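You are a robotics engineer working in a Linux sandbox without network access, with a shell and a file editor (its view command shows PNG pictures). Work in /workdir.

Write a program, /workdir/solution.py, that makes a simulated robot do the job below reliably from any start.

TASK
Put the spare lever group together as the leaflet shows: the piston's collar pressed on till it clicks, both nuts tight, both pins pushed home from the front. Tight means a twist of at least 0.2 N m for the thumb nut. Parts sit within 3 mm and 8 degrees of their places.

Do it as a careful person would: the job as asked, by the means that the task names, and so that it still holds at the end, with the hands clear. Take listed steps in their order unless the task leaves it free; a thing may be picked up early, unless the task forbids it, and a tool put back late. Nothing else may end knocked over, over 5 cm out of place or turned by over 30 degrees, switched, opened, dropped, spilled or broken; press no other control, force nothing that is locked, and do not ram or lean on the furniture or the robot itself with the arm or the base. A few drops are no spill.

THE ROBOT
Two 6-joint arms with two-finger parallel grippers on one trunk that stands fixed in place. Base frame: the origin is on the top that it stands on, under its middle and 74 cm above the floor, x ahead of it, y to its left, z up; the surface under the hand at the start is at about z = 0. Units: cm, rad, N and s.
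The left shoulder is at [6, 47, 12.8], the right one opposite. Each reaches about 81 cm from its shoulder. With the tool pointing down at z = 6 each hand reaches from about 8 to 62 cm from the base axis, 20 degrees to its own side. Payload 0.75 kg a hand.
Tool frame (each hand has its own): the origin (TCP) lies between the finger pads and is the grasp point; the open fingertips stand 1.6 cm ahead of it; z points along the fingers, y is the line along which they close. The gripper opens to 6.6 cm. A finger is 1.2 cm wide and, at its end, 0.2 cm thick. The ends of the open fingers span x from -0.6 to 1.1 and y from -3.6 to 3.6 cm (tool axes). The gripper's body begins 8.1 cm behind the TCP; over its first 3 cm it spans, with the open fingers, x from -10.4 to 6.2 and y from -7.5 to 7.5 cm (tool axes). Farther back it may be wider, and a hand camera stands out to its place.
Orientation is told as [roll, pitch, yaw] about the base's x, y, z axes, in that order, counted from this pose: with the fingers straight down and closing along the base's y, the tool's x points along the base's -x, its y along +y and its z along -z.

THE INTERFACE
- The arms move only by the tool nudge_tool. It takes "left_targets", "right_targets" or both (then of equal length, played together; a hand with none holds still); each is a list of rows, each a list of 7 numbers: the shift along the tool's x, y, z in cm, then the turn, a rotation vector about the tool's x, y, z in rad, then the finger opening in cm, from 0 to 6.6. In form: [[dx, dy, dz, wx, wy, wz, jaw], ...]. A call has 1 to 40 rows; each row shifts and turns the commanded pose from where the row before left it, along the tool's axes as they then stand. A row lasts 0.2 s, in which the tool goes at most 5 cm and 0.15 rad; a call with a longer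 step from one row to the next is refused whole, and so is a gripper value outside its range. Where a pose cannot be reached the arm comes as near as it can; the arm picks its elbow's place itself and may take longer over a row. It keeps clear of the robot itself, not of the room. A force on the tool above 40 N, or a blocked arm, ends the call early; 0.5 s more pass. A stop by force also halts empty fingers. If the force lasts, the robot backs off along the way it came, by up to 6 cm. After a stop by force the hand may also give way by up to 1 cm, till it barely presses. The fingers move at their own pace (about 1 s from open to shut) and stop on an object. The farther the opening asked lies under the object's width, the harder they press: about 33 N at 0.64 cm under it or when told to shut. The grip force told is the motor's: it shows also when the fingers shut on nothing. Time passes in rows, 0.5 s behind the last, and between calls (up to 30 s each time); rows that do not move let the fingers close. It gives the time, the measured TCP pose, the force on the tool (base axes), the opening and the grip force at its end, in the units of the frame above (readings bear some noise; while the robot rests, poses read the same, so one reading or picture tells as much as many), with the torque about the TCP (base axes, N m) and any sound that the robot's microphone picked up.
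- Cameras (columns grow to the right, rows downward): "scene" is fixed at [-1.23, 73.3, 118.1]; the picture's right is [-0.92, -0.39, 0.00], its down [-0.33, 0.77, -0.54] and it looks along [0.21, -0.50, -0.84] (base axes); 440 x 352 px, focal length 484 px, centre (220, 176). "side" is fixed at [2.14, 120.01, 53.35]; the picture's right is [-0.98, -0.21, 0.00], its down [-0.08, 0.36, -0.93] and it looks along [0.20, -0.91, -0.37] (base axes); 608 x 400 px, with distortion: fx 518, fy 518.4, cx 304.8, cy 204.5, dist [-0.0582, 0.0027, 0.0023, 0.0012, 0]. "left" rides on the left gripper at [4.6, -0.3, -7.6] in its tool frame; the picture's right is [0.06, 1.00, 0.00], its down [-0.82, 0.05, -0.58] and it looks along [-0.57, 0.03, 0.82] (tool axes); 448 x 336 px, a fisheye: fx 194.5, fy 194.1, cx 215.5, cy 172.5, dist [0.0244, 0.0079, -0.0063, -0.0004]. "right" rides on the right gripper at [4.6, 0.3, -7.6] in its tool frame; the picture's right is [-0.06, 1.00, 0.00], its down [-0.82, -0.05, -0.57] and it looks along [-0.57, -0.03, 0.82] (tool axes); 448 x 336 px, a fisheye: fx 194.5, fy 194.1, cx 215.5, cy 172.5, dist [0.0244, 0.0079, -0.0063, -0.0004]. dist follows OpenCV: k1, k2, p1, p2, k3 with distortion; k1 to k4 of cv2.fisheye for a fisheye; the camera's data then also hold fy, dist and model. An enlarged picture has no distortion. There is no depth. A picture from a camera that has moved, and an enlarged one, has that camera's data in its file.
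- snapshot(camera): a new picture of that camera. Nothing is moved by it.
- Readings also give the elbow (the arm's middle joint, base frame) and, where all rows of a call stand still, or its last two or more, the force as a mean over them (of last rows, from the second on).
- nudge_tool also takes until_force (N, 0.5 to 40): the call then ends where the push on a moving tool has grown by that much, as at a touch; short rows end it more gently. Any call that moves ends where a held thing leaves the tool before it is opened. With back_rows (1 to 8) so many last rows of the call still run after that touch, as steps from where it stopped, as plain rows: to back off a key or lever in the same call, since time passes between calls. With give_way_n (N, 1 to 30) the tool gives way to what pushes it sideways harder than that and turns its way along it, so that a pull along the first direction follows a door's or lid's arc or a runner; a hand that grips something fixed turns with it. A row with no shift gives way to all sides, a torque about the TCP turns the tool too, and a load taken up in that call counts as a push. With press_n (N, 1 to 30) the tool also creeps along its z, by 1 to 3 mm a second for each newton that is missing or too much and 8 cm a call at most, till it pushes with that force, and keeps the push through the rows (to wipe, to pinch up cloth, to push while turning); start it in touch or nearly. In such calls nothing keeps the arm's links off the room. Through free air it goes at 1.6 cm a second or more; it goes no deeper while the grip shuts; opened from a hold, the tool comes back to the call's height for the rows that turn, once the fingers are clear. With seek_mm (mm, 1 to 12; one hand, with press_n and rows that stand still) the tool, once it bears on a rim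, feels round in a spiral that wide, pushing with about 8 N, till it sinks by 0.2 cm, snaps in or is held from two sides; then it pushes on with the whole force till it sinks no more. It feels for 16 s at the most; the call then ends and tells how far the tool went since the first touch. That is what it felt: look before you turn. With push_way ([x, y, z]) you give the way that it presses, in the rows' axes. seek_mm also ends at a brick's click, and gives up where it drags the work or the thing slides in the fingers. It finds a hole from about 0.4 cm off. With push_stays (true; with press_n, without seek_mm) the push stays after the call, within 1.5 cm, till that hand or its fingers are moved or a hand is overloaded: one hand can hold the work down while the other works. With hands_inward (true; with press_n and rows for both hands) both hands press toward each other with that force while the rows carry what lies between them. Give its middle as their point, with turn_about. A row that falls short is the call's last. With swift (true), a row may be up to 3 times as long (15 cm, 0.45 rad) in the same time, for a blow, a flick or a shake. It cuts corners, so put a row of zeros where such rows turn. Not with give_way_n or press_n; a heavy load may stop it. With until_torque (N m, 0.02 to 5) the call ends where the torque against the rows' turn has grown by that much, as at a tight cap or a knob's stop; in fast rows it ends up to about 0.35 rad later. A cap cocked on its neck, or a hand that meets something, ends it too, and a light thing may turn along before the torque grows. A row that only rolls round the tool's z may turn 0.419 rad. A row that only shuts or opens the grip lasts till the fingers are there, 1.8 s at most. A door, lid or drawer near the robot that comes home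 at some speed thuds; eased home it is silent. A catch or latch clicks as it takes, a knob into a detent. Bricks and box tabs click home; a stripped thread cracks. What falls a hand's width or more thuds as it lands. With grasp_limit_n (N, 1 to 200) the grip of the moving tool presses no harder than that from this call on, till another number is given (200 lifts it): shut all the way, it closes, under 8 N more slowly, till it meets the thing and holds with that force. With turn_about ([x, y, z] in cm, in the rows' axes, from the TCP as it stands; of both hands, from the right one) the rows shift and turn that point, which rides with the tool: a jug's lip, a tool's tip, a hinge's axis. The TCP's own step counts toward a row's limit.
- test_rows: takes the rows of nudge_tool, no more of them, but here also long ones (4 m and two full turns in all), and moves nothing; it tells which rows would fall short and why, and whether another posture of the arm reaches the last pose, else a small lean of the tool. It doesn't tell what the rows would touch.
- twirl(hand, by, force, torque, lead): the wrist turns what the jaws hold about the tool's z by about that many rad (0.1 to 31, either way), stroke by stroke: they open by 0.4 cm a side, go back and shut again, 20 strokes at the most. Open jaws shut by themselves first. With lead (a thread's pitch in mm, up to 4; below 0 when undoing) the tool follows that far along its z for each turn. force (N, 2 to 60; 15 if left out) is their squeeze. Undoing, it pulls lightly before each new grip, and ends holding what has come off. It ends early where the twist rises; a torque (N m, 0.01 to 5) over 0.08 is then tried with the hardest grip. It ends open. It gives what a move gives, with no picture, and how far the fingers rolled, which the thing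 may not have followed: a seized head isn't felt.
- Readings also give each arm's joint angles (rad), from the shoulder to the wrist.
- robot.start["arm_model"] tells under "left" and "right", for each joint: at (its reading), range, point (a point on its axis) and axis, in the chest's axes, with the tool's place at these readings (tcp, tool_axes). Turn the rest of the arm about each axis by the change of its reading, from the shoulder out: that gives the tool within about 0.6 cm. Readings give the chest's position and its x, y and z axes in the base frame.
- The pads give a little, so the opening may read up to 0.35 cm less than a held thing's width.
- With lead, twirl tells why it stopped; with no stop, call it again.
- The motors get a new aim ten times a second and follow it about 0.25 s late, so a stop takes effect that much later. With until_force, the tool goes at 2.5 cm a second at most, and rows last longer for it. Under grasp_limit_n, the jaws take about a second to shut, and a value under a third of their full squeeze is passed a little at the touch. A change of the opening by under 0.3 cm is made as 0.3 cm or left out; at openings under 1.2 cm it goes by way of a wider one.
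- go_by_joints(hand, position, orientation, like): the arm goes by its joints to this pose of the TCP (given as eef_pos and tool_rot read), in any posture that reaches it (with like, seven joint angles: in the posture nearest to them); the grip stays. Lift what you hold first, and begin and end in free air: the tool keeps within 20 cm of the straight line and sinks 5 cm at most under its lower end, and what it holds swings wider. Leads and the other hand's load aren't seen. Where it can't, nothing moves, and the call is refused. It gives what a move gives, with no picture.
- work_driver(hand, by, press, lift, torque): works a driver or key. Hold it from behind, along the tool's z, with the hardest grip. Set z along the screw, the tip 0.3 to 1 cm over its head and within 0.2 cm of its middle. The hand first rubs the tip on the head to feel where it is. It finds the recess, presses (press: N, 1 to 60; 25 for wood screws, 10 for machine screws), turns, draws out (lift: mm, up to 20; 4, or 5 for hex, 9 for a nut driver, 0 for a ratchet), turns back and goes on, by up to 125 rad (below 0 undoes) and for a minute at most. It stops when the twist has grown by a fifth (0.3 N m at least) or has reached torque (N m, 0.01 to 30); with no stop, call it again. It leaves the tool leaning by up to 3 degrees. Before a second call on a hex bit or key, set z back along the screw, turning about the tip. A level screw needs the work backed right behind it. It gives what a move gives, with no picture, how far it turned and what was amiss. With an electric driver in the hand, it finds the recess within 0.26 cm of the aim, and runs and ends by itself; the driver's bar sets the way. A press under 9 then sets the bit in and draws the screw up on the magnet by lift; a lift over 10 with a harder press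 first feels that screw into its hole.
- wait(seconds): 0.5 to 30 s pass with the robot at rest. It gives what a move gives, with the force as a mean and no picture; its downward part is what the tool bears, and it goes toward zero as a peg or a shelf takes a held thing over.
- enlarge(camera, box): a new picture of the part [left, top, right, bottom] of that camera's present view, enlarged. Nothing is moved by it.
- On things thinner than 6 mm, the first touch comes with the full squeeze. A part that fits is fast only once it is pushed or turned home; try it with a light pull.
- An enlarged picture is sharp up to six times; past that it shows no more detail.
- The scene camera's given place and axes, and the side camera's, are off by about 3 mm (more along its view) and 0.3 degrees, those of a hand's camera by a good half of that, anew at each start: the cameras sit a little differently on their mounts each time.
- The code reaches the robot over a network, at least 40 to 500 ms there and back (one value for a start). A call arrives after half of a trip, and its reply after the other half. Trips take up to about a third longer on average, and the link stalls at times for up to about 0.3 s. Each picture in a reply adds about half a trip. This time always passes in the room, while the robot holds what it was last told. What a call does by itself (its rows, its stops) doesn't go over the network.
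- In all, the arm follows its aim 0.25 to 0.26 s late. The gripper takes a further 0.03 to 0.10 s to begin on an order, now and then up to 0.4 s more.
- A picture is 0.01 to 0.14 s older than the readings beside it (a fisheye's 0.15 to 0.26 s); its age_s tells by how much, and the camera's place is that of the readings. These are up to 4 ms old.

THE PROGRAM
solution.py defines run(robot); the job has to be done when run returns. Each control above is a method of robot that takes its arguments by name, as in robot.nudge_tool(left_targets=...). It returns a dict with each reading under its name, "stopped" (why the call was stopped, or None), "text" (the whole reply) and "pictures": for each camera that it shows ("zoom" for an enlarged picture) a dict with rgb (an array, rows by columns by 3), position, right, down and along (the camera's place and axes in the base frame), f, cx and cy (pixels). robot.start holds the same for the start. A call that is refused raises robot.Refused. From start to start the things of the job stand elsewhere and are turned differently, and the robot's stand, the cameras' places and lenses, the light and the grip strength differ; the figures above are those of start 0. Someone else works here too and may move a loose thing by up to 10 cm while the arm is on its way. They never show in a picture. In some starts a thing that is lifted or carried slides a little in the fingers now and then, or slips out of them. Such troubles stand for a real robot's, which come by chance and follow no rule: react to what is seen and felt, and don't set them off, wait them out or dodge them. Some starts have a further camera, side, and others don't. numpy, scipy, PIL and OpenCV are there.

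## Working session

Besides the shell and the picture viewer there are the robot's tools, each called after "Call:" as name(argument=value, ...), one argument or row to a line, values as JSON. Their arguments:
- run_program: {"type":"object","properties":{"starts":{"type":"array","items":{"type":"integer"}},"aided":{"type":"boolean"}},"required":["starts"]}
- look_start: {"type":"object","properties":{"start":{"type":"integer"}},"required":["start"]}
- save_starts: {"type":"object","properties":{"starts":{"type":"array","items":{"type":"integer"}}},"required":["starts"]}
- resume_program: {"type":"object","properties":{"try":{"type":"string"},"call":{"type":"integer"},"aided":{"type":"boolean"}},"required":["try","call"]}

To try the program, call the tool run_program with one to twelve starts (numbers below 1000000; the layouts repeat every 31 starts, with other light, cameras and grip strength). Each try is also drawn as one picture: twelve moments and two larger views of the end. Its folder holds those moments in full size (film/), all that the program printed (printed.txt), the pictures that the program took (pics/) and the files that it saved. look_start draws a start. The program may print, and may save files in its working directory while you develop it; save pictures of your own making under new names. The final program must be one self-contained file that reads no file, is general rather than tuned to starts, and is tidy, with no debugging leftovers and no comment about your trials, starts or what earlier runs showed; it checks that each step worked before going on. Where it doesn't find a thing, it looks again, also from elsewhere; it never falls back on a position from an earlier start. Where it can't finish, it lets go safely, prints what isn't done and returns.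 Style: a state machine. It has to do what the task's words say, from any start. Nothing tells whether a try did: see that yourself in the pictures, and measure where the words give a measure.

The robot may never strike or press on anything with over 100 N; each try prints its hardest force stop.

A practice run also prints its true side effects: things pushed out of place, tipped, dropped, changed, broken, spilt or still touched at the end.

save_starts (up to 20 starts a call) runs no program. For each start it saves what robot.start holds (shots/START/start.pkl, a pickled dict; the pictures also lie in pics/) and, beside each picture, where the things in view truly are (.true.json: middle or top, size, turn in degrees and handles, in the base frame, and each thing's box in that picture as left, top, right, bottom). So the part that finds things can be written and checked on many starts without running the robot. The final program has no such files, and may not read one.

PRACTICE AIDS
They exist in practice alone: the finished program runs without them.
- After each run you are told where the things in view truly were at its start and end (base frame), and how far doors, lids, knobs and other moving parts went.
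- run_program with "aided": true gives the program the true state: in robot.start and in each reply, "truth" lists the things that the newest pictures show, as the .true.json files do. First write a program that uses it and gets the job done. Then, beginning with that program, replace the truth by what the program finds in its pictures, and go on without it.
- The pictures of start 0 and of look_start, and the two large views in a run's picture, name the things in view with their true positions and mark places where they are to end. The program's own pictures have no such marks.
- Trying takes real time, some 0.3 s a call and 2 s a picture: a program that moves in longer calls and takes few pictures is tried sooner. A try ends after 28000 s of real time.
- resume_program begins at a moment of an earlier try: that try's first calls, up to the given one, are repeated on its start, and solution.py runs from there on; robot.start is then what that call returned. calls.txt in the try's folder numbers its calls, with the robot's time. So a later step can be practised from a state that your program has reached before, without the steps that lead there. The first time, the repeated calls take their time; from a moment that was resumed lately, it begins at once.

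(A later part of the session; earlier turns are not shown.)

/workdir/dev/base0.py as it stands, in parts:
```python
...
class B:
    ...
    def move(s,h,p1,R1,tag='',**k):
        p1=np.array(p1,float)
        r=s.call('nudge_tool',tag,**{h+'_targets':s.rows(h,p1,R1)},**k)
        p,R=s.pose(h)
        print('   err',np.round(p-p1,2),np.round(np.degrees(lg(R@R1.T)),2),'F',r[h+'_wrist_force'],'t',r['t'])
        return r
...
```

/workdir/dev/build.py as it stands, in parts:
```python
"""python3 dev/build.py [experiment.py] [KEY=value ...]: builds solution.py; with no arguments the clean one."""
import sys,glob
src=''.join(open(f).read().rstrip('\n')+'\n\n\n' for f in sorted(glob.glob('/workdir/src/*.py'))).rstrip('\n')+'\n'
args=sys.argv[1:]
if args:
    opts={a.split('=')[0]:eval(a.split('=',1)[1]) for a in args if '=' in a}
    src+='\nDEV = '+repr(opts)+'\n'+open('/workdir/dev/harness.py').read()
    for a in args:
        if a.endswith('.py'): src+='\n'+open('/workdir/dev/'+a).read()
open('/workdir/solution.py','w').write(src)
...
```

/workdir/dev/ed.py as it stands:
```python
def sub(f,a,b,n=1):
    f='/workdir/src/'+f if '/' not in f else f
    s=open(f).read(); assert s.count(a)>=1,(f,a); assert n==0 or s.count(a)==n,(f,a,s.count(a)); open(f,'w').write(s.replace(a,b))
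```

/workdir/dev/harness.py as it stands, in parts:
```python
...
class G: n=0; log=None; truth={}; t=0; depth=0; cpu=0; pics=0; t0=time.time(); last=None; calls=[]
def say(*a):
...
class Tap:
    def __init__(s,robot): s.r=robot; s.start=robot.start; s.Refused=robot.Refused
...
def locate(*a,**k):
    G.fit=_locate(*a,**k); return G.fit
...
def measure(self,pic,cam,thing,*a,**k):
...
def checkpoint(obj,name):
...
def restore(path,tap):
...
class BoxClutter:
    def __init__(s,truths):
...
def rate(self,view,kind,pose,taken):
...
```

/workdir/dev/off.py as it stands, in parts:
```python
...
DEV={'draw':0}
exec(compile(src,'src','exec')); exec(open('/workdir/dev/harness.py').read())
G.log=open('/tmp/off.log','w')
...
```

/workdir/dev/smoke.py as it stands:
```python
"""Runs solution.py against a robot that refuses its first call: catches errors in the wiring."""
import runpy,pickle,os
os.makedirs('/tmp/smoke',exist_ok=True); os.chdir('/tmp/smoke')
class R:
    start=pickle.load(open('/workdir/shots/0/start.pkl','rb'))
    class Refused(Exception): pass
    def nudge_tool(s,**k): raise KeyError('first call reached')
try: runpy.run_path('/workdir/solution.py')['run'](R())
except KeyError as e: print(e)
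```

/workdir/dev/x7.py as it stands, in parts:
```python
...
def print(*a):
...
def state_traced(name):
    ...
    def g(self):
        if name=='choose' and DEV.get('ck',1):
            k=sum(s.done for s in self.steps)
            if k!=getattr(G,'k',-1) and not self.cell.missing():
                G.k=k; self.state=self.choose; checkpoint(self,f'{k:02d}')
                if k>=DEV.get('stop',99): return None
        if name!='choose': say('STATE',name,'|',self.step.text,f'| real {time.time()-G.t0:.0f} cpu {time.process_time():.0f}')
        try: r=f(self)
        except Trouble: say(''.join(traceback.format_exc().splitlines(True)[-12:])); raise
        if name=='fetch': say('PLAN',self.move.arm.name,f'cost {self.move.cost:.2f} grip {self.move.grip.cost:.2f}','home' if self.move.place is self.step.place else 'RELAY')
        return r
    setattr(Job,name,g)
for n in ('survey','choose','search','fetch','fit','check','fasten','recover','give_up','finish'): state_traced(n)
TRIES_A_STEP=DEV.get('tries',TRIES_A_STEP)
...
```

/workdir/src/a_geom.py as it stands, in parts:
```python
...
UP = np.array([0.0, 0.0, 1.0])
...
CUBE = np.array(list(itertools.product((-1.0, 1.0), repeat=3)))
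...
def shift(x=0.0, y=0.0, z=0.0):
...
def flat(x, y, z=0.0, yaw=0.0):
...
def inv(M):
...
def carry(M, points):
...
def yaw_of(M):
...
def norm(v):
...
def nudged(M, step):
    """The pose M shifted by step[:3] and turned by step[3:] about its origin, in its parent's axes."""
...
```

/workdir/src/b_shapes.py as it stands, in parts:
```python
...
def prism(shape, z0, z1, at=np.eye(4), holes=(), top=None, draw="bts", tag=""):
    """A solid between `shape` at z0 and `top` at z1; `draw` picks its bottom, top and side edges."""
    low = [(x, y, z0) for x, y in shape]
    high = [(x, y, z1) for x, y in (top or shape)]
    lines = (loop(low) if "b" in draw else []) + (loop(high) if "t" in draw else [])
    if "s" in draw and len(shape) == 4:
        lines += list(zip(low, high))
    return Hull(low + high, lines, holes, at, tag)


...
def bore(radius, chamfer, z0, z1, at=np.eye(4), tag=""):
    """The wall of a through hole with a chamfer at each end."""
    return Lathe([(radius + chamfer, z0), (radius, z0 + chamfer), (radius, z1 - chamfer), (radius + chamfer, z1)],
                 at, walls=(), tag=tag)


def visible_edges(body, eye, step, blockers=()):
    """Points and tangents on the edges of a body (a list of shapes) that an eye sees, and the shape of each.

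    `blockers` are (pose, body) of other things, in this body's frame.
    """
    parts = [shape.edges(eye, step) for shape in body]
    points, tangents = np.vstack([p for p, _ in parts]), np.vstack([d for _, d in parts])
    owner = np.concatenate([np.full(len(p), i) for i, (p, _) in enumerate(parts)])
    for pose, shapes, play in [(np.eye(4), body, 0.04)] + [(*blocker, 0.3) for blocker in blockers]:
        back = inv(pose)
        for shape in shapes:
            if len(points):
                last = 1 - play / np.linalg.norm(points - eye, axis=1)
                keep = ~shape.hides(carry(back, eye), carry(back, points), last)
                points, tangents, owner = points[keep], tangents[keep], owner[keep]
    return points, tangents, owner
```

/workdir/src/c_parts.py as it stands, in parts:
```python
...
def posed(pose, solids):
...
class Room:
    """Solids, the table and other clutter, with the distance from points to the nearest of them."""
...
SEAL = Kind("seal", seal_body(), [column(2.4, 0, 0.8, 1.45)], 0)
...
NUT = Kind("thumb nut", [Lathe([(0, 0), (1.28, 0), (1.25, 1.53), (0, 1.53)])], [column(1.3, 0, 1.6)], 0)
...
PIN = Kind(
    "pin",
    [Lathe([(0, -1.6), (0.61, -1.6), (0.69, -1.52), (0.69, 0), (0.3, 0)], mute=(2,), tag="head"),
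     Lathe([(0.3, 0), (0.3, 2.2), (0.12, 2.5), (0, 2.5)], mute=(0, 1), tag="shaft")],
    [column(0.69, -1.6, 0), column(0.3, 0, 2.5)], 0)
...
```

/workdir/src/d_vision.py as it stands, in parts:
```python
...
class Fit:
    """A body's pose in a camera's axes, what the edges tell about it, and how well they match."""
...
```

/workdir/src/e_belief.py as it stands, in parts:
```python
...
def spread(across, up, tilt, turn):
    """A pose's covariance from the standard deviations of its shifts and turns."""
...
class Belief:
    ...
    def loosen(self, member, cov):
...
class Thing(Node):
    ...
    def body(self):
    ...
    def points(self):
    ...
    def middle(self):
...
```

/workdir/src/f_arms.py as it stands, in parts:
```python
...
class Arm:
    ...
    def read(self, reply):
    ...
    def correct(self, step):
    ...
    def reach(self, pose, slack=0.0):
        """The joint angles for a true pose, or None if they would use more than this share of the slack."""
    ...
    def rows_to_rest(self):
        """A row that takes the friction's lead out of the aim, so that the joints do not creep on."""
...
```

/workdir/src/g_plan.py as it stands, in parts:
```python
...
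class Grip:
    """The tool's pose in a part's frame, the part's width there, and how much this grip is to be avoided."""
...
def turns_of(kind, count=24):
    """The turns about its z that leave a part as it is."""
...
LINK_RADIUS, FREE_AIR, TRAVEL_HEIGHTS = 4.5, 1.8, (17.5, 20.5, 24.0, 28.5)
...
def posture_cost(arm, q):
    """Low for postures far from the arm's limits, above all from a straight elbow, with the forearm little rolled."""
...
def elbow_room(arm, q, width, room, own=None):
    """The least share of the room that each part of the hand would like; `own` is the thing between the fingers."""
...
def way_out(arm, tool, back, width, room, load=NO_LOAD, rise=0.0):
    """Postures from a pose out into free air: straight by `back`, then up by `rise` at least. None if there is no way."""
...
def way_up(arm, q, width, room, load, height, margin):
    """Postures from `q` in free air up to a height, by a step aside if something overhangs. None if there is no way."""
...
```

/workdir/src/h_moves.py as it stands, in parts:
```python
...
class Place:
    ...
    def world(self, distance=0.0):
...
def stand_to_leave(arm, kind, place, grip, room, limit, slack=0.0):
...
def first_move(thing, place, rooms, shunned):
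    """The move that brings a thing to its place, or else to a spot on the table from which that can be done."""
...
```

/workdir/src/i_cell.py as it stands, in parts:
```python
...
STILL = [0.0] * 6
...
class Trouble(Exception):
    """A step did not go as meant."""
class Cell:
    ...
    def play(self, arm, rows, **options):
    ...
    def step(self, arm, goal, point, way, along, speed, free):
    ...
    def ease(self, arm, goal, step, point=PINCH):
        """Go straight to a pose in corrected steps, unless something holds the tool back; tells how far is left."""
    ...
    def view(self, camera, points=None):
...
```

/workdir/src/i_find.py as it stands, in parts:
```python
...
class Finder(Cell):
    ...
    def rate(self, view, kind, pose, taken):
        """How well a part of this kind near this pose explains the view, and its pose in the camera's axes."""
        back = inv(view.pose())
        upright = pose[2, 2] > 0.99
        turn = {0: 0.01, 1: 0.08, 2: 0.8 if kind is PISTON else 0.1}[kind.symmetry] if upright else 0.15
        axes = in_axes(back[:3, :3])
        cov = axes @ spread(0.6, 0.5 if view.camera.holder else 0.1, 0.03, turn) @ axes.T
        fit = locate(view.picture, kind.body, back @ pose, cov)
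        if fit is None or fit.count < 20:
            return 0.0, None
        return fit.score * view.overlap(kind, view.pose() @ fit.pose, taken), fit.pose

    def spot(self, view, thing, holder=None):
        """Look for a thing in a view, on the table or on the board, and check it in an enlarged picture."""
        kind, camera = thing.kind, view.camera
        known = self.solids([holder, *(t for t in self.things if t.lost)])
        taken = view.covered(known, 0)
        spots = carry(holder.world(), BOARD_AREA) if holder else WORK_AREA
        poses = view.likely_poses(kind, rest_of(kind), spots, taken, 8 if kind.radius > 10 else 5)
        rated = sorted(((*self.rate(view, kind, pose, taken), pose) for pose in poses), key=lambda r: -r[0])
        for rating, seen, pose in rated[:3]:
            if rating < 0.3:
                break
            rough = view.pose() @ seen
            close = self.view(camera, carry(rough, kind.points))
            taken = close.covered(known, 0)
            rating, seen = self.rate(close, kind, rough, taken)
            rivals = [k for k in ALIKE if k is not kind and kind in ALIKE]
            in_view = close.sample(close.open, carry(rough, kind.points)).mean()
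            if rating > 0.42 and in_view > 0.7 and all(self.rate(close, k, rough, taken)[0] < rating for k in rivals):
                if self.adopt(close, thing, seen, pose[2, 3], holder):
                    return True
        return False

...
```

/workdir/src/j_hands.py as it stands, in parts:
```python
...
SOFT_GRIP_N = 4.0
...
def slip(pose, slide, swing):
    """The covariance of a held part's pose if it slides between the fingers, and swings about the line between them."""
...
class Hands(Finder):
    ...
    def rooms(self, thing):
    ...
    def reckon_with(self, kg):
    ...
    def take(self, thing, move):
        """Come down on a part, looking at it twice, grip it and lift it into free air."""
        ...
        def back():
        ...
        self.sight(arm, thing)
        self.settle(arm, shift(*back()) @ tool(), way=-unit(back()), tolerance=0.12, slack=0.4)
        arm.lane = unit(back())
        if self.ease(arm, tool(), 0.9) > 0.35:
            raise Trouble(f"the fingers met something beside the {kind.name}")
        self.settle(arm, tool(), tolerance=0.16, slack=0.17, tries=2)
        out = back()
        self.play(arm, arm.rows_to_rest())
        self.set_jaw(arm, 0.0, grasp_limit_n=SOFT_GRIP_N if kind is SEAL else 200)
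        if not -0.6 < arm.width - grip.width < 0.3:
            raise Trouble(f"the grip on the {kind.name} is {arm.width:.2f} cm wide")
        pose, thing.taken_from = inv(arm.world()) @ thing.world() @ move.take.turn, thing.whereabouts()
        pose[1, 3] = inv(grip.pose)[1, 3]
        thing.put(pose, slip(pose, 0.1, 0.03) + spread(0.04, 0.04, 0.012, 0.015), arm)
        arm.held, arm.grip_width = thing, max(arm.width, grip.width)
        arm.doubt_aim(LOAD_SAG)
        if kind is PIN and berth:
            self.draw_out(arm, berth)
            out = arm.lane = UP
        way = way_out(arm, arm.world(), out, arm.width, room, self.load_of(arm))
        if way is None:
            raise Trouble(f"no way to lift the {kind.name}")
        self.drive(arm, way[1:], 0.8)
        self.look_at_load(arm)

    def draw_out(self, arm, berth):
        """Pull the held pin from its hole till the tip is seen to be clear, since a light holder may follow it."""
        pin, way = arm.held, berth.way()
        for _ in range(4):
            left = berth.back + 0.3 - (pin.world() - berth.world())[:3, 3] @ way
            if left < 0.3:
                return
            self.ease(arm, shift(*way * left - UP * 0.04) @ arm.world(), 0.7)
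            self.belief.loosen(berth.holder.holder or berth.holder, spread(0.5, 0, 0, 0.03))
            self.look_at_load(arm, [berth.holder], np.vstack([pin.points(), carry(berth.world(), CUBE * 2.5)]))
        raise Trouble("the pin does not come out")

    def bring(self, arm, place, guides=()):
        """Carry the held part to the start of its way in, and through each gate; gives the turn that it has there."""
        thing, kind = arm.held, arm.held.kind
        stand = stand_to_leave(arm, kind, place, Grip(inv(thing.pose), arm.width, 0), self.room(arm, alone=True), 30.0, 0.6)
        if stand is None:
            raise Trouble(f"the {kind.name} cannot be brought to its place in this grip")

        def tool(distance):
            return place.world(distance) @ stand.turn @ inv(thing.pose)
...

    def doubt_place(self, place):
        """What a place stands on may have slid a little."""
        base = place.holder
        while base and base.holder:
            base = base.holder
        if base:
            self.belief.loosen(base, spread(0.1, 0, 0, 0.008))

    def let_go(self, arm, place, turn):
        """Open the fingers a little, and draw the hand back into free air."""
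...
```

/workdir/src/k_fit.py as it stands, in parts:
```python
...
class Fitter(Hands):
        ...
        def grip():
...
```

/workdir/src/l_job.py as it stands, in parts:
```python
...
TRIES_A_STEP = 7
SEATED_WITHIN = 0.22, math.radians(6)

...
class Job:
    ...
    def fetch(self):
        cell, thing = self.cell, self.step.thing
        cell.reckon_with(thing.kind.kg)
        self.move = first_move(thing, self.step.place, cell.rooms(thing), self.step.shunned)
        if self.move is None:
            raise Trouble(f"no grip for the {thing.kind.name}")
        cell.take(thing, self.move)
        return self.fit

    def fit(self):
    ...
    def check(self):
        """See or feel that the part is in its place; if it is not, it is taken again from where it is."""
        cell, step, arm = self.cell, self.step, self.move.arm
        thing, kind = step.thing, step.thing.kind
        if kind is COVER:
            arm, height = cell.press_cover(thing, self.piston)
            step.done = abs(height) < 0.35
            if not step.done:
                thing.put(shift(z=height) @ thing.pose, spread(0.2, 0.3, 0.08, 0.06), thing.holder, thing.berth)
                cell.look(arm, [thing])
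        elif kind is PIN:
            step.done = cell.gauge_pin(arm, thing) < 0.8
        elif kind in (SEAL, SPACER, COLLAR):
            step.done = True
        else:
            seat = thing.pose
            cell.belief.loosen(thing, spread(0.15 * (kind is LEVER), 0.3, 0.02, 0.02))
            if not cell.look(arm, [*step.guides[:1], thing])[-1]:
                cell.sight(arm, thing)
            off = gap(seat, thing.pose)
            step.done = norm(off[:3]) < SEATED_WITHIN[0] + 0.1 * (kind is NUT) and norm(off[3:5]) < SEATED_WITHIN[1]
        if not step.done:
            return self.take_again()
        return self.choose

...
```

View /tmp/m.png

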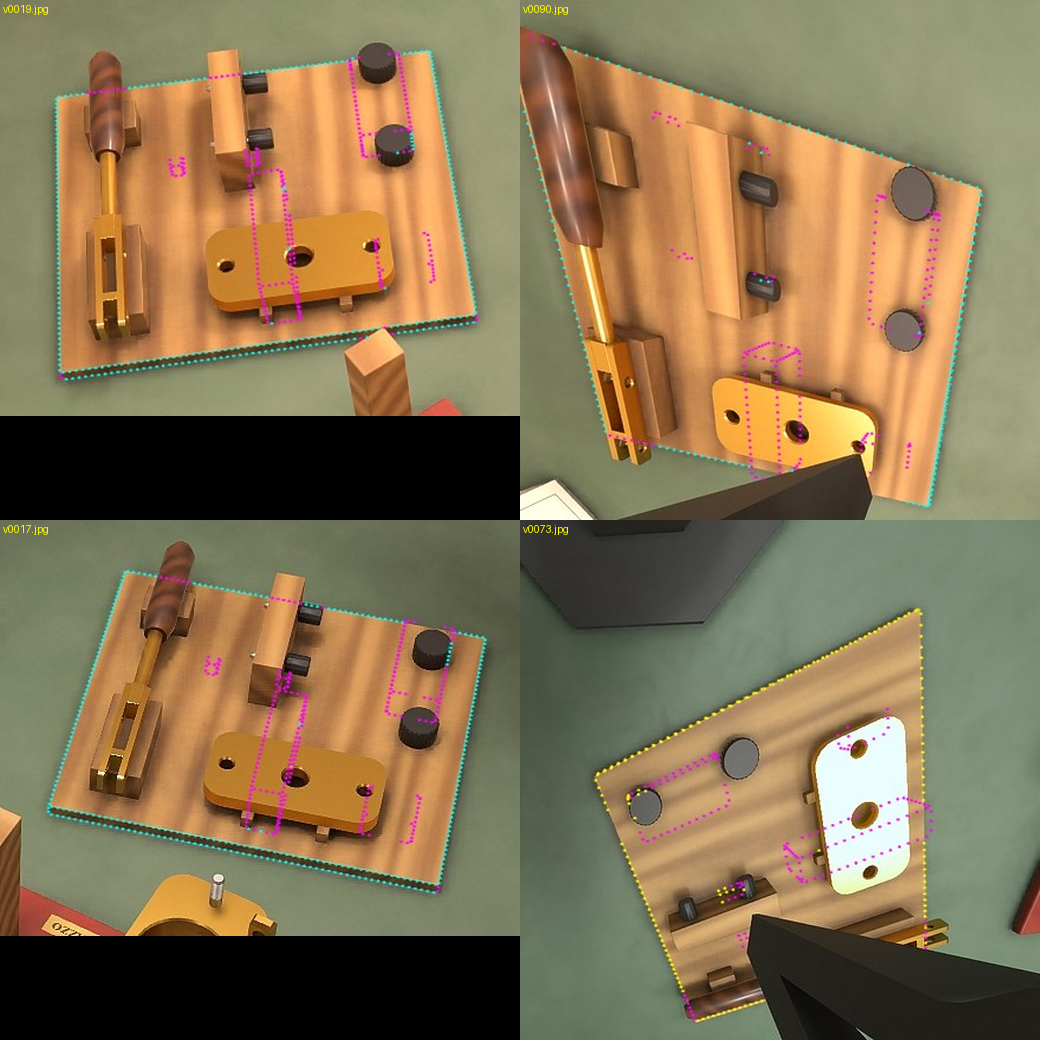

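```bash
cd /workdir; sed -n 60,200p src/d_vision.py
```

```text
            maps = []
            for b in range(self.BINS):
                off = wrap(angle - b * math.pi / self.BINS, math.pi)
                near = cv2.dilate((power * np.exp(-(off / 0.33) ** 2)).astype(np.float32), disc)
                maps.append(cv2.GaussianBlur(near, (0, 0), 0.6 * blur))
            self._maps[blur] = np.array(maps)
        return self._maps[blur]

    def edges_across(self, uv, normal, reach):
        """The strength, from 0 to 1, and the exact offset of the edges on each normal within reach."""
        offsets = np.arange(-reach - 1, reach + 2, dtype=np.float32)
        along = np.c_[-normal[:, 1], normal[:, 0]]
        spots = uv[:, None] + normal[:, None] * offsets[None, :, None]
        gx, gy = (sum(cv2.remap(g, (spots + along[:, None] * s).astype(np.float32), None, cv2.INTER_LINEAR)
                      for s in (-1.5, 0, 1.5)) / 3 for g in self.gradient)
        nx, ny = normal[:, 0, None, None], normal[:, 1, None, None]
        across = np.linalg.norm(gx * nx + gy * ny, axis=2)
        aside = np.linalg.norm(gy * nx - gx * ny, axis=2)[:, 1:-1]
        before, here, after = across[:, :-2], across[:, 1:-1], across[:, 2:]
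        peak = (here > before) & (here >= after)
        fine = 0.5 * (before - after) / np.minimum(before - 2 * here + after, -1e-6)
        strength = peak * here ** 2 / (here ** 2 + 4.0 ** 2) * np.exp(-(np.arctan2(aside, here) / 0.45) ** 2)
        strength *= (here / (here + 25.0)) ** 0.3 * 1.25
        return np.minimum(strength, 1), offsets[1:-1] + np.clip(fine, -0.5, 0.5)


class Fit:
    """A body's pose in a camera's axes, what the edges tell about it, and how well they match."""

    def __init__(self, pose, info, score, count, by_shape):
        self.pose, self.info, self.score, self.count, self.by_shape = pose, info, score, count, by_shape


def edge_samples(picture, body, pose, blockers, spacing, most=900):
    """Evenly spread points on the body's edges that the picture should show."""
    eye = inv(pose)[:3, 3]
    pixel = max(norm(pose[:3, 3]), 6.0) / picture.f[0]
    points, tangents, owner = visible_edges(body, eye, max(0.05, spacing * pixel),
                                            [(inv(pose) @ M, b) for M, b in blockers])
    uv, _, length = project_edges(picture, pose, points, tangents)
    keep = np.flatnonzero(picture.shows(uv) & (carry(pose, points)[:, 2] > 1) & (length * pixel > 0.2))
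    if len(keep) > most:
        keep = keep[np.linspace(0, len(keep) - 1, most).astype(int)]
    return points[keep], tangents[keep], owner[keep]


def project_edges(picture, pose, points, tangents):
    uv = picture.project(carry(pose, points))
    run = (picture.project(carry(pose, points + 0.01 * tangents)) - uv) / 0.01
    return uv, unit(np.c_[-run[:, 1], run[:, 0]]), np.linalg.norm(run, axis=1)


def edge_slopes(picture, pose, points, normal):
    """How far each point moves along its normal, in pixels, for a step of the pose."""
    where = carry(pose, points)
    uv = picture.project(where)
    slope = np.stack([((picture.project(where + 1e-3 * e) - uv) * normal).sum(1) / 1e-3 for e in EYE], 1)
    return np.c_[slope, np.cross(where - pose[:3, 3], slope)]


def match_edges(picture, uv, normal, sigma):
    """For each point: the offset to its edge, the weight of that, and how sure the match is."""
    strength, offset = picture.edges_across(uv, normal, int(math.ceil(3 * sigma)))
    near = strength * np.exp(-0.5 * (offset / sigma) ** 2)
    total = near.sum(1)
    return (near * offset).sum(1) / (total + 1e-9), total / (total + 0.15), near.max(1)


def refine(picture, body, pose, guess, spread, blockers=(), sigmas=(4, 2.5, 1.5, 1.0)):
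    """Pull the pose onto the picture's edges; `guess` with its covariance `spread` holds what they leave open."""
    prior = np.linalg.inv(spread)
    for sigma in sigmas:
        points, tangents, owner = edge_samples(picture, body, pose, blockers, 4)
        if len(points) < 8:
            return None
        for _ in range(4):
            uv, normal, _ = project_edges(picture, pose, points, tangents)
            offset, weight, sure = match_edges(picture, uv, normal, sigma)
            slopes = edge_slopes(picture, pose, points, normal)
            weight = weight / (1.2 ** 2 + sigma ** 2)
            info = slopes.T @ (slopes * weight[:, None])
            step = np.linalg.solve(info + prior, slopes.T @ (weight * offset) * 1.3 + prior @ gap(pose, guess))
            pose = nudged(pose, step)
            if np.abs(slopes @ step).max() < 0.1 * sigma:
                break
    by_shape = {}
    for tag in {shape.tag for shape in body}:
        mine = np.array([shape.tag == tag for shape in body])[owner]
        by_shape[tag] = (float(sure[mine].mean()) if mine.any() else 0.0, int(mine.sum()))
    return Fit(pose, info, float(sure.mean()), len(points), by_shape)


def slide(picture, body, pose, spread, blockers, tries):
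    """Slide the body's outline over the picture as far as `spread` allows; gives the best places with their scores."""
    points, tangents, _ = edge_samples(picture, body, pose, blockers, 7, 260)
    if len(points) < 8:
        return []
    uv, normal, _ = project_edges(picture, pose, points, tangents)
    moves = np.stack([edge_slopes(picture, pose, points, np.tile(e, (len(points), 1))).mean(0) for e in np.eye(2)])
    wander = moves @ spread @ moves.T + np.eye(2)
    reach = np.minimum(3 * np.sqrt(np.diag(wander)), 130)
    pitch = max(1, int(round(reach.max() / 28)))
    du, dv = (np.arange(-(r // pitch), r // pitch + 1).astype(int) * pitch for r in reach)
    maps = picture.edge_maps(max(2, pitch))
    bins = np.round(np.arctan2(normal[:, 1], normal[:, 0]) / math.pi * picture.BINS).astype(int) % picture.BINS
    u, v = np.round(uv[:, :1]).astype(int) + du, np.round(uv[:, 1:]).astype(int) + dv
    inside = ((v >= 0) & (v < picture.height))[:, :, None] & ((u >= 0) & (u < picture.width))[:, None, :]
    values = maps[bins[:, None, None], v.clip(0, picture.height - 1)[:, :, None], u.clip(0, picture.width - 1)[:, None, :]]
    offsets = np.stack(np.meshgrid(du, dv), -1)
    score = np.where(inside, values, 0.25).mean(0) - 0.004 * (offsets @ np.linalg.inv(wander) * offsets).sum(-1)
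    score = score.astype(np.float32)
    peaks = np.argwhere(score >= cv2.dilate(score, np.ones((5, 5))))
    peaks = sorted(peaks, key=lambda p: -score[p[0], p[1]])[:tries]
    gain = spread @ moves.T @ np.linalg.inv(wander)
    return [(float(score[i, j]), nudged(pose, gain @ offsets[i, j])) for i, j in peaks]


def locate(picture, body, guess, spread, blockers=(), starts=None, tries=3):
    """The best fit of a body near a guess, in the camera's axes; None if the picture does not show it."""
    if starts is None:
        starts = [guess] + [nudged(guess, sign * s) for s in unsure_steps(picture, body, guess, spread)
                            for sign in (1, -1)]
    found = sorted((c for pose in starts for c in slide(picture, body, pose, spread, blockers, 2)), key=lambda c: -c[0])
    fits = [refine(picture, body, pose, guess, spread, blockers) for _, pose in found[:tries]]
    fits = [f for f in fits if f]
    prior = np.linalg.inv(spread)
    return max(fits, key=lambda f: f.score - 0.002 * gap(f.pose, guess) @ prior @ gap(f.pose, guess), default=None)


def unsure_steps(picture, body, pose, spread):
    """Likely steps of the pose that change the outline by more than a slide."""
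    points, tangents, _ = edge_samples(picture, body, pose, (), 10, 150)
    if len(points) < 8:
        return []
    slopes = [edge_slopes(picture, pose, points, np.tile(e, (len(points), 1))) for e in np.eye(2)]
    bend = np.vstack([s - s.mean(0) for s in slopes]) / math.sqrt(len(points))
    root = np.linalg.cholesky(spread)
    _, size, ways = np.linalg.svd(bend @ root, full_matrices=False)
    return [root @ way * k for s, way in zip(size[:3], ways) for k in ((0.8, 1.7) if s > 5 else (1.2,)) if s > 2]
```

```bash
cd /workdir; grep -n "by_shape\|\.tag\|edge_samples\|visible_edges" dev/harness.py dev/off.py dev/x7.py src/*.py | cut -c1-140; sed -n 143,148p dev/harness.py; ls dev
```

```text
dev/harness.py:50:    p,t,_=edge_samples(pic,body,pose,blockers,5,1500)
src/b_shapes.py:11:        self.profile, self.at, self.tag = np.array(profile, float), at, tag
src/b_shapes.py:69:        self.corners, self.tag = carry(at, corners), tag
src/b_shapes.py:136:def visible_edges(body, eye, step, blockers=()):
src/d_vision.py:89:    def __init__(self, pose, info, score, count, by_shape):
src/d_vision.py:90:        self.pose, self.info, self.score, self.count, self.by_shape = pose, info, score, count, by_shape
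src/d_vision.py:93:def edge_samples(picture, body, pose, blockers, spacing, most=900):
src/d_vision.py:97:    points, tangents, owner = visible_edges(body, eye, max(0.05, spacing * pixel),
src/d_vision.py:132:        points, tangents, owner = edge_samples(picture, body, pose, blockers, 4)
src/d_vision.py:145:    by_shape = {}
src/d_vision.py:146:    for tag in {shape.tag for shape in body}:
src/d_vision.py:147:        mine = np.array([shape.tag == tag for shape in body])[owner]
src/d_vision.py:148:        by_shape[tag] = (float(sure[mine].mean()) if mine.any() else 0.0, int(mine.sum()))
src/d_vision.py:149:    return Fit(pose, info, float(sure.mean()), len(points), by_shape)
src/d_vision.py:154:    points, tangents, _ = edge_samples(picture, body, pose, blockers, 7, 260)
src/d_vision.py:191:    points, tangents, _ = edge_samples(picture, body, pose, (), 10, 150)
_rate=Finder.rate
def rate(self,view,kind,pose,taken):
    r=_rate(self,view,kind,pose,taken)
    if view.picture.f[0]>view.camera.lens.f[0]*1.2 or DEV.get('rates'): say('   rate',view.camera.name,kind.name,pose[:2,3],f'{r[0]:.2f} edges {G.fit.score if G.fit else 0:.2f}')
    return r
Finder.rate=rate
ab.py
ab2.py
ba0.py
base0.py
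build.py
c1.py
c2.py
c3.py
c4.py
c5.py
cl.py
e2.py
e3.py
e4.py
e5.py
ed.py
em1.py
em2.py
expl.py
f1.py
fb.py
fin.py
fr1.py
fr2.py
fr3.py
fr4.py
fr5.py
fr6.py
fr7.py
fr8.py
g1.py
gridview.py
harness.py
kin0.py
lay.py
lg.sh
lint.py
lq.sh
lv.py
models_p.py
mont.py
n1.py
off.py
p1.py
s1.py
s2.py
s3.py
s4.py
s5.py
s6.py
s7.py
s8.py
s9.py
sb.py
smoke.py
tools.py
tr.py
x1.py
x2.py
x3.py
x4.py
x5.py
x6.py
x7.py
```

```bash
cd /workdir; cat > /tmp/e3.py <<'E'
exec(open('dev/ed.py').read())
import re
for f in ('b_shapes.py','c_parts.py'):
    s=open('src/'+f).read()
    s=re.sub(r', tag="[a-z]*"','',s)
    s=s.replace('self.profile, self.at, self.tag = np.array(profile, float), at, tag','self.profile, self.at = np.array(profile, float), at')
    s=s.replace('self.corners, self.tag = carry(at, corners), tag','self.corners = carry(at, corners)').replace('holes, at, tag)','holes, at)').replace(', tag=tag','')
    open('src/'+f,'w').write(s)
sub('b_shapes.py',' that an eye sees, and the shape of each.',' that an eye sees.')
sub('b_shapes.py','''    owner = np.concatenate([np.full(len(p), i) for i, (p, _) in enumerate(parts)])
''','')
sub('b_shapes.py','points, tangents, owner = points[keep], tangents[keep], owner[keep]','points, tangents = points[keep], tangents[keep]')
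sub('b_shapes.py','return points, tangents, owner','return points, tangents')
sub('d_vision.py','''    def __init__(self, pose, info, score, count, by_shape):
        self.pose, self.info, self.score, self.count, self.by_shape = pose, info, score, count, by_shape''','''    def __init__(self, pose, info, score, count):
        self.pose, self.info, self.score, self.count = pose, info, score, count''')
sub('d_vision.py','''    points, tangents, owner = visible_edges(body, eye, max(0.05, spacing * pixel),
                                            [(inv(pose) @ M, b) for M, b in blockers])''','''    points, tangents = visible_edges(body, eye, max(0.05, spacing * pixel), [(inv(pose) @ M, b) for M, b in blockers])''')
sub('d_vision.py','return points[keep], tangents[keep], owner[keep]','return points[keep], tangents[keep]')
sub('d_vision.py','points, tangents, owner = edge','points, tangents = edge')
sub('d_vision.py','points, tangents, _ = edge','points, tangents = edge',2)
sub('d_vision.py','''    by_shape = {}
    for tag in {shape.tag for shape in body}:
        mine = np.array([shape.tag == tag for shape in body])[owner]
        by_shape[tag] = (float(sure[mine].mean()) if mine.any() else 0.0, int(mine.sum()))
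    return Fit(pose, info, float(sure.mean()), len(points), by_shape)''','''    return Fit(pose, info, float(sure.mean()), len(points))''')
sub('/workdir/dev/harness.py','p,t,_=edge_samples','p,t=edge_samples')
# orientation of the large things
sub('i_find.py','''        fit = locate(view.picture, kind.body, back @ pose, cov)
''','''        riders = [(back @ pose @ t.pose, t.body()) for t in self.things
                  if t.found and isinstance(t.holder, Thing) and t.holder.kind is kind]
        fit = locate(view.picture, kind.body, back @ pose, cov, riders)
''')
sub('i_find.py','''            rating, seen = self.rate(close, kind, rough, taken)
''','''            turned_round = [rough @ flat(*2 * kind.middle[:2], 0, math.pi)] * (kind.symmetry == 1)
            rating, seen = max((self.rate(close, kind, near, taken) for near in [rough, *turned_round]), key=lambda r: r[0])
''')
# checks
sub('l_job.py','''            step.done = norm(off[:3]) < SEATED_WITHIN[0] + 0.1 * (kind is NUT) and norm(off[3:5]) < SEATED_WITHIN[1]
''','''            thing.correct(np.r_[UP * max(0.0, -off[2]), 0, 0, 0])
            step.done = max(norm(off[:2]), off[2]) < SEATED_WITHIN[0] and norm(off[3:5]) < SEATED_WITHIN[1]
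''')
sub('l_job.py','SEATED_WITHIN = 0.22,','SEATED_WITHIN = 0.3,')
sub('l_job.py','''        self.move = first_move(thing, self.step.place, cell.rooms(thing), self.step.shunned)
        if self.move is None:
            raise Trouble(f"no grip for the {thing.kind.name}")
        cell.take(thing, self.move)
''','''        move = first_move(thing, self.step.place, cell.rooms(thing), self.step.shunned)
        if move is None:
            raise Trouble(f"no grip for the {thing.kind.name}")
        self.move = move
        cell.take(thing, move)
''')
# drawing a pin
s=open('src/j_hands.py').read()
a=s.index('    def draw_out('); b=s.index('    def bring(')
s=s[:a]+'''    def draw_out(self, arm, berth, turn):
        """Pull the lightly held pin from its hole bit by bit; if it binds and its holder follows, put it back."""
        pin, way, start = arm.held, berth.way(), arm.world()
        for pull in (1.0, 2.0, 3.3):
            self.ease(arm, shift(*way * pull + UP * 0.08) @ start, 0.55)
            self.belief.loosen(pin, slip(pin.pose, 0.1, 0.05))
            self.doubt_place(berth, 0.5)
            picture = self.picture(arm.camera, np.vstack([pin.points(), carry(berth.world(), CUBE * 3.5)]))
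            holder_seen = self.measure(picture, arm.camera, berth.holder, 0.45)
            self.measure(picture, arm.camera, pin)
            if not holder_seen or (pin.world() - berth.world())[:3, 3] @ way < pull - 0.65:
                self.ease(arm, start, 0.55)
                self.doubt_place(berth, 0.5)
                self.let_go(arm, berth, turn)
                raise Trouble("the pin does not come out")
        self.play(arm, arm.rows_to_rest() + [STILL] * 3, grasp_limit_n=200)

'''+s[b:]
open('src/j_hands.py','w').write(s)
sub('j_hands.py','self.draw_out(arm, berth)','self.draw_out(arm, berth, move.take.turn)')
sub('j_hands.py','''grasp_limit_n=SOFT_GRIP_N if kind is SEAL else 200)''','''grasp_limit_n=SOFT_GRIP_N if kind is SEAL or kind is PIN and berth else 200)''')
sub('j_hands.py','''    def doubt_place(self, place):''','''    def doubt_place(self, place, slid=0.1):''')
sub('j_hands.py','''spread(0.1, 0, 0, 0.008))''','''spread(slid, 0, 0, 0.08 * slid))''')
E
python3 /tmp/e3.py; grep -n "tag" src/*.py; cat > /tmp/t5.py <<'E'
exec(open('/workdir/dev/off.py').read())
np.set_printoptions(precision=2,suppress=True)
job=restore('/workdir/runs/047_start9/ck_00.pkl',None); cell=job.cell; s=job.steps[0]; t=s.thing
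cell.reckon_with(.1)
m=first_move(t,s.place,cell.rooms(t),[]); arm=m.arm; print(arm.name,m.cost,m.grip.cost)
room=cell.rooms(t)[arm]; rng=np.random.default_rng(0)
for i in range(4):
    g=Grip(nudged(m.grip.pose,rng.normal(size=6)*(.1,.02,.1,.01,.01,.01)*(i>0)),5.7,0); back=s.place.way()*(s.place.back-s.place.drop); out=[]
    pose=s.place.world(s.place.drop); own=Room(posed(pose,t.kind.solids),table=False); load=carry(inv(g.pose),t.kind.points)
    for turn in turns_of(t.kind):
        q,d=(arm.reach(shift(*back*k)@pose@turn@g.pose,.6) for k in (0,1))
        if q is None or d is None: continue
        sh=elbow_room(arm,q,6.5,room,own); w=way_out(arm,pose@turn@g.pose,back,6.5,room,load)
        out.append(f"{math.degrees(yaw_of(turn)):.0f}:c{posture_cost(arm,q):.1f}s{sh:.2f}{'W' if w else ''}{'U' if w and any(way_up(arm,w[-1],6.5,room,load,h,1.8) for h in TRAVEL_HEIGHTS[1:3]) else ''}")
    print(*out); print(stand_to_leave(arm,t.kind,s.place,g,room,30.,.6))
E
python3 /tmp/t5.py
```

```text
right 0.4436076389963799 0.28444444444444444
15:c2.1s-0.30WU 30:c1.0s0.59WU 45:c0.4s-0.06WU 60:c0.1s-0.42WU 75:c0.1s-0.97WU 90:c0.0s-0.85WU 105:c0.0s-0.71WU 120:c0.0s0.36WU 135:c0.0s1.17WU 150:c0.0s0.84WU 165:c0.0s-0.30WU 180:c0.0s-0.01WU -165:c0.0s-0.30WU -150:c0.1s0.84WU -135:c0.1s1.17WU -120:c0.4s0.36WU -105:c0.9s-0.71WU -90:c1.8s-0.85WU
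<__main__.Stand object at 0x7fb7f66ec7d0>
15:c2.2s-0.30WU 30:c1.2s0.52WU 45:c0.5s0.03WU 60:c0.2s-0.40WU 75:c0.1s-1.03WU 90:c0.1s-0.79WU 105:c0.0s-0.88WU 120:c0.0s0.30WU 135:c0.0s1.12WU 150:c0.0s0.82WU 165:c0.0s-0.32WU 180:c0.0s-0.13WU -165:c0.0s-0.30WU -150:c0.1s0.91WU -135:c0.1s1.07WU -120:c0.3s0.28WU -105:c0.8s-0.88WU -90:c1.6s-0.79WU
<__main__.Stand object at 0x7fb7f437c590>
15:c2.4s-0.31WU 30:c1.2s0.50WU 45:c0.5s-0.07WU 60:c0.1s-0.62WU 75:c0.1s-0.90WU 90:c0.1s-0.86WU 105:c0.0s-0.41WU 120:c0.0s0.55WU 135:c0.0s1.20WU 150:c0.0s0.51WU 165:c0.0s-0.34WU 180:c0.0s0.01WU -165:c0.0s-0.31WU -150:c0.1s0.50WU -135:c0.1s1.20WU -120:c0.3s0.56WU -105:c0.9s-0.37WU -90:c1.9s-0.83WU
<__main__.Stand object at 0x7fb7f437c670>
15:c1.9s-0.42WU 30:c0.9s0.59WU 45:c0.4s-0.09WU 60:c0.1s-0.41WU 75:c0.1s-1.00WU 90:c0.0s-0.86WU 105:c0.0s-0.74WU 120:c0.0s0.37WU 135:c0.0s1.16WU 150:c0.0s0.88WU 165:c0.0s-0.24WU 180:c0.0s-0.05WU -165:c0.0s-0.42WU -150:c0.1s0.80WU -135:c0.1s1.16WU -120:c0.4s0.34WU -105:c1.1s-0.78WU -90:c2.1s-0.82WU
<__main__.Stand object at 0x7fb7f4312c30>
```

```bash
cd /workdir; sed -n 1,46p dev/harness.py | cut -c1-200; sed -n 99,117p dev/harness.py | cut -c1-200; ls runs/047_start9/pics | tail -4; head -5 runs/047_start9/calls.txt | cut -c1-200
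```

```text
import pickle, time, os, sys, traceback, functools, builtins
from PIL import Image
np.set_printoptions(suppress=True,linewidth=200,precision=2)
class G: n=0; log=None; truth={}; t=0; depth=0; cpu=0; pics=0; t0=time.time(); last=None; calls=[]
def say(*a):
    if G.log is None: G.log=open('log.txt','w')
    builtins.print(f'{G.n:4d} {G.t:6.1f}',' '*G.depth,*a,file=G.log,flush=True)
NAMES={'spare group head':HEAD,'parts board':BOARD,'cylinder liner':LINER,'piston':PISTON,'piston seal':SEAL,'spacer ring':SPACER,'piston collar':COLLAR,'cylinder cover':COVER,'thumb nut':NUT,'hand le
CENTRE={HEAD:(4,0,7.9),BOARD:(0,0,2.41),LINER:(0,0,3.2),PISTON:(0,0,6.4),SEAL:(0,0,.4),SPACER:(0,0,.4),COLLAR:(0,0,.8),COVER:(0,0,.5),NUT:(0,0,.8),LEVER:(5.42,0,0),PIN:(0,0,.45)}
def all_truths(robot):
    import glob,json
    T=truth_list(robot.start); c=[t['centre'] for t in T if t['name']=='spare group head']
    for i in range(31):
        S=list({(t['name'],tuple(t['centre'])):t for f in glob.glob(f'/workdir/shots/{i}/pics/*.true.json') for t in json.load(open(f))['things']}.values())
        if c and any(t['centre']==c[0] for t in S): return S
    return T
def truth_list(r):
    t=r.get('truth')
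    if isinstance(t,dict): t=t.get('things',[])
    return t or []
def true_pose(t):
    k=NAMES[t['name']]; M=flat(*t['centre'],math.radians(t['yaw']))
    if k is PIN: M=M@ALONG_Y
    return M@shift(*-np.array(CENTRE[k]))
def versus(thing):
    c=carry(thing.world(),CENTRE[thing.kind]); ts=[t for t in truth_list(G.last or {}) if NAMES.get(t['name']) is thing.kind]
    if not ts: return ''
    t=min(ts,key=lambda t:norm(c-t['centre']))
    return f"err {c-t['centre']} tilt {math.degrees(tilt_of(thing.world())):.1f}/{t['tilt']} yaw {math.degrees(yaw_of(thing.world())):.1f}/{t['yaw']}"
class Tap:
    def __init__(s,robot): s.r=robot; s.start=robot.start; s.Refused=robot.Refused
    def __getattr__(s,name):
        f=getattr(s.r,name)
        def call(**k):
            r=f(**k); G.n+=1; G.t=r.get('t',G.t)
            if truth_list(r): G.last=r
            G.calls.append((G.n,name,k,{a:b for a,b in r.items() if a not in('pictures','text')}))
            if name in('enlarge','snapshot'): return r
            h=k.get('hand') or ('left' if 'left_targets' in k else 'right')
            rows=k.get(h+'_targets',[]); o={a:b for a,b in k.items() if 'targets' not in a}
            extra=[l for l in r['text'].splitlines() if not l.startswith(('t:','left','right','chest','truth'))]
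            if h+'_eef_pos' in r: say('.',name[:5],h[0],len(rows),o or '','pos',np.array(r[h+'_eef_pos']),'F',np.array(r[h+'_wrist_force']),'M',np.array(r[h+'_moment']),'w',r[h+'_width'],r[h+'_finger_
            else: say('.',name,r['text'][:400])
            if name not in ('nudge_tool','wait'): say('   ',{a:b for a,b in r.items() if not a.startswith(('left','right','chest','truth','text','pictures'))})
            return r
        return call
    import types; m=sys.modules.setdefault(__name__,types.ModuleType(__name__)); m.__dict__.update(globals())
    pickle.dump((G.n,obj),open(f'ck_{name}.pkl','wb')); say('CHECKPOINT',name,G.n)
Kind.__reduce__=lambda k:(kind_named,(k.name,))
def kind_named(name): return next(k for k in NAMES.values() if k.name==name)
class Loader(pickle.Unpickler):
    def find_class(s,m,n): return globals()[n] if n in globals() and not m.startswith(('numpy','builtins')) else super().find_class(m,n)
def restore(path,tap):
    G.n,obj=Loader(open(path,'rb')).load(); return obj
def addat(cell,k,pose,cov,holder=None):
    t=cell.add(k); t.put(pose,cov,holder); return t
def aided_things(cell,truths):
    out={}
    for t in truths:
        k=NAMES.get(t['name'])
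        if k and not any(norm(carry(x.world(),CENTRE[k])-t['centre'])<1 for x in out.get(k,[])):
            cov=spread(0.15,0.02,0.003,0.02 if k.symmetry else 0.001) if k is not PIN else spread(.1,.1,.02,.02)
            out.setdefault(k,[]).append(addat(cell,k,true_pose(t),cov))
    if BOARD not in out: out[BOARD]=[addat(cell,BOARD,out[COVER][0].pose@inv(ON_BOARD[0][1]),spread(.2,.02,.003,.02))]
    return out
149_zoom.json
149_zoom.png
165_zoom.json
165_zoom.png
1 2.2 s nudge_tool
2 4.2 s nudge_tool
3 4.2 s enlarge
4 6.4 s nudge_tool
5 6.5 s enlarge
```

```bash
cd /workdir; python3 - <<'E'
exec(open('dev/ed.py').read())
sub('/workdir/dev/x7.py',"except Trouble: say(''.join(traceback.format_exc().splitlines(True)[-12:])); raise","""except Trouble:
            say('TRACE',' < '.join(f.name for f in traceback.extract_tb(sys.exc_info()[2])[::-1] if f.name not in('g','wrapped','w')))
            G.nt=getattr(G,'nt',0)+1
            if G.nt<5: checkpoint(self,f't{G.n}')
            raise""")
sub('/workdir/dev/x7.py',"[:130])","[:105])")
E
python3 dev/build.py x7.py tries=4 && python3 dev/smoke.py 2>&1 | tail -1; sed -n 95,99p dev/harness.py | cut -c1-160
```

```text
2741 lines
calls 0 t 0 real 0 cpu 1
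Cell.settle=settle
traced(Cell,'travel','ease')
traced(Hands,'take','bring','let_go','park','withdraw')
def checkpoint(obj,name):
    import types; m=sys.modules.setdefault(__name__,types.ModuleType(__name__)); m.__dict__.update(globals())
```

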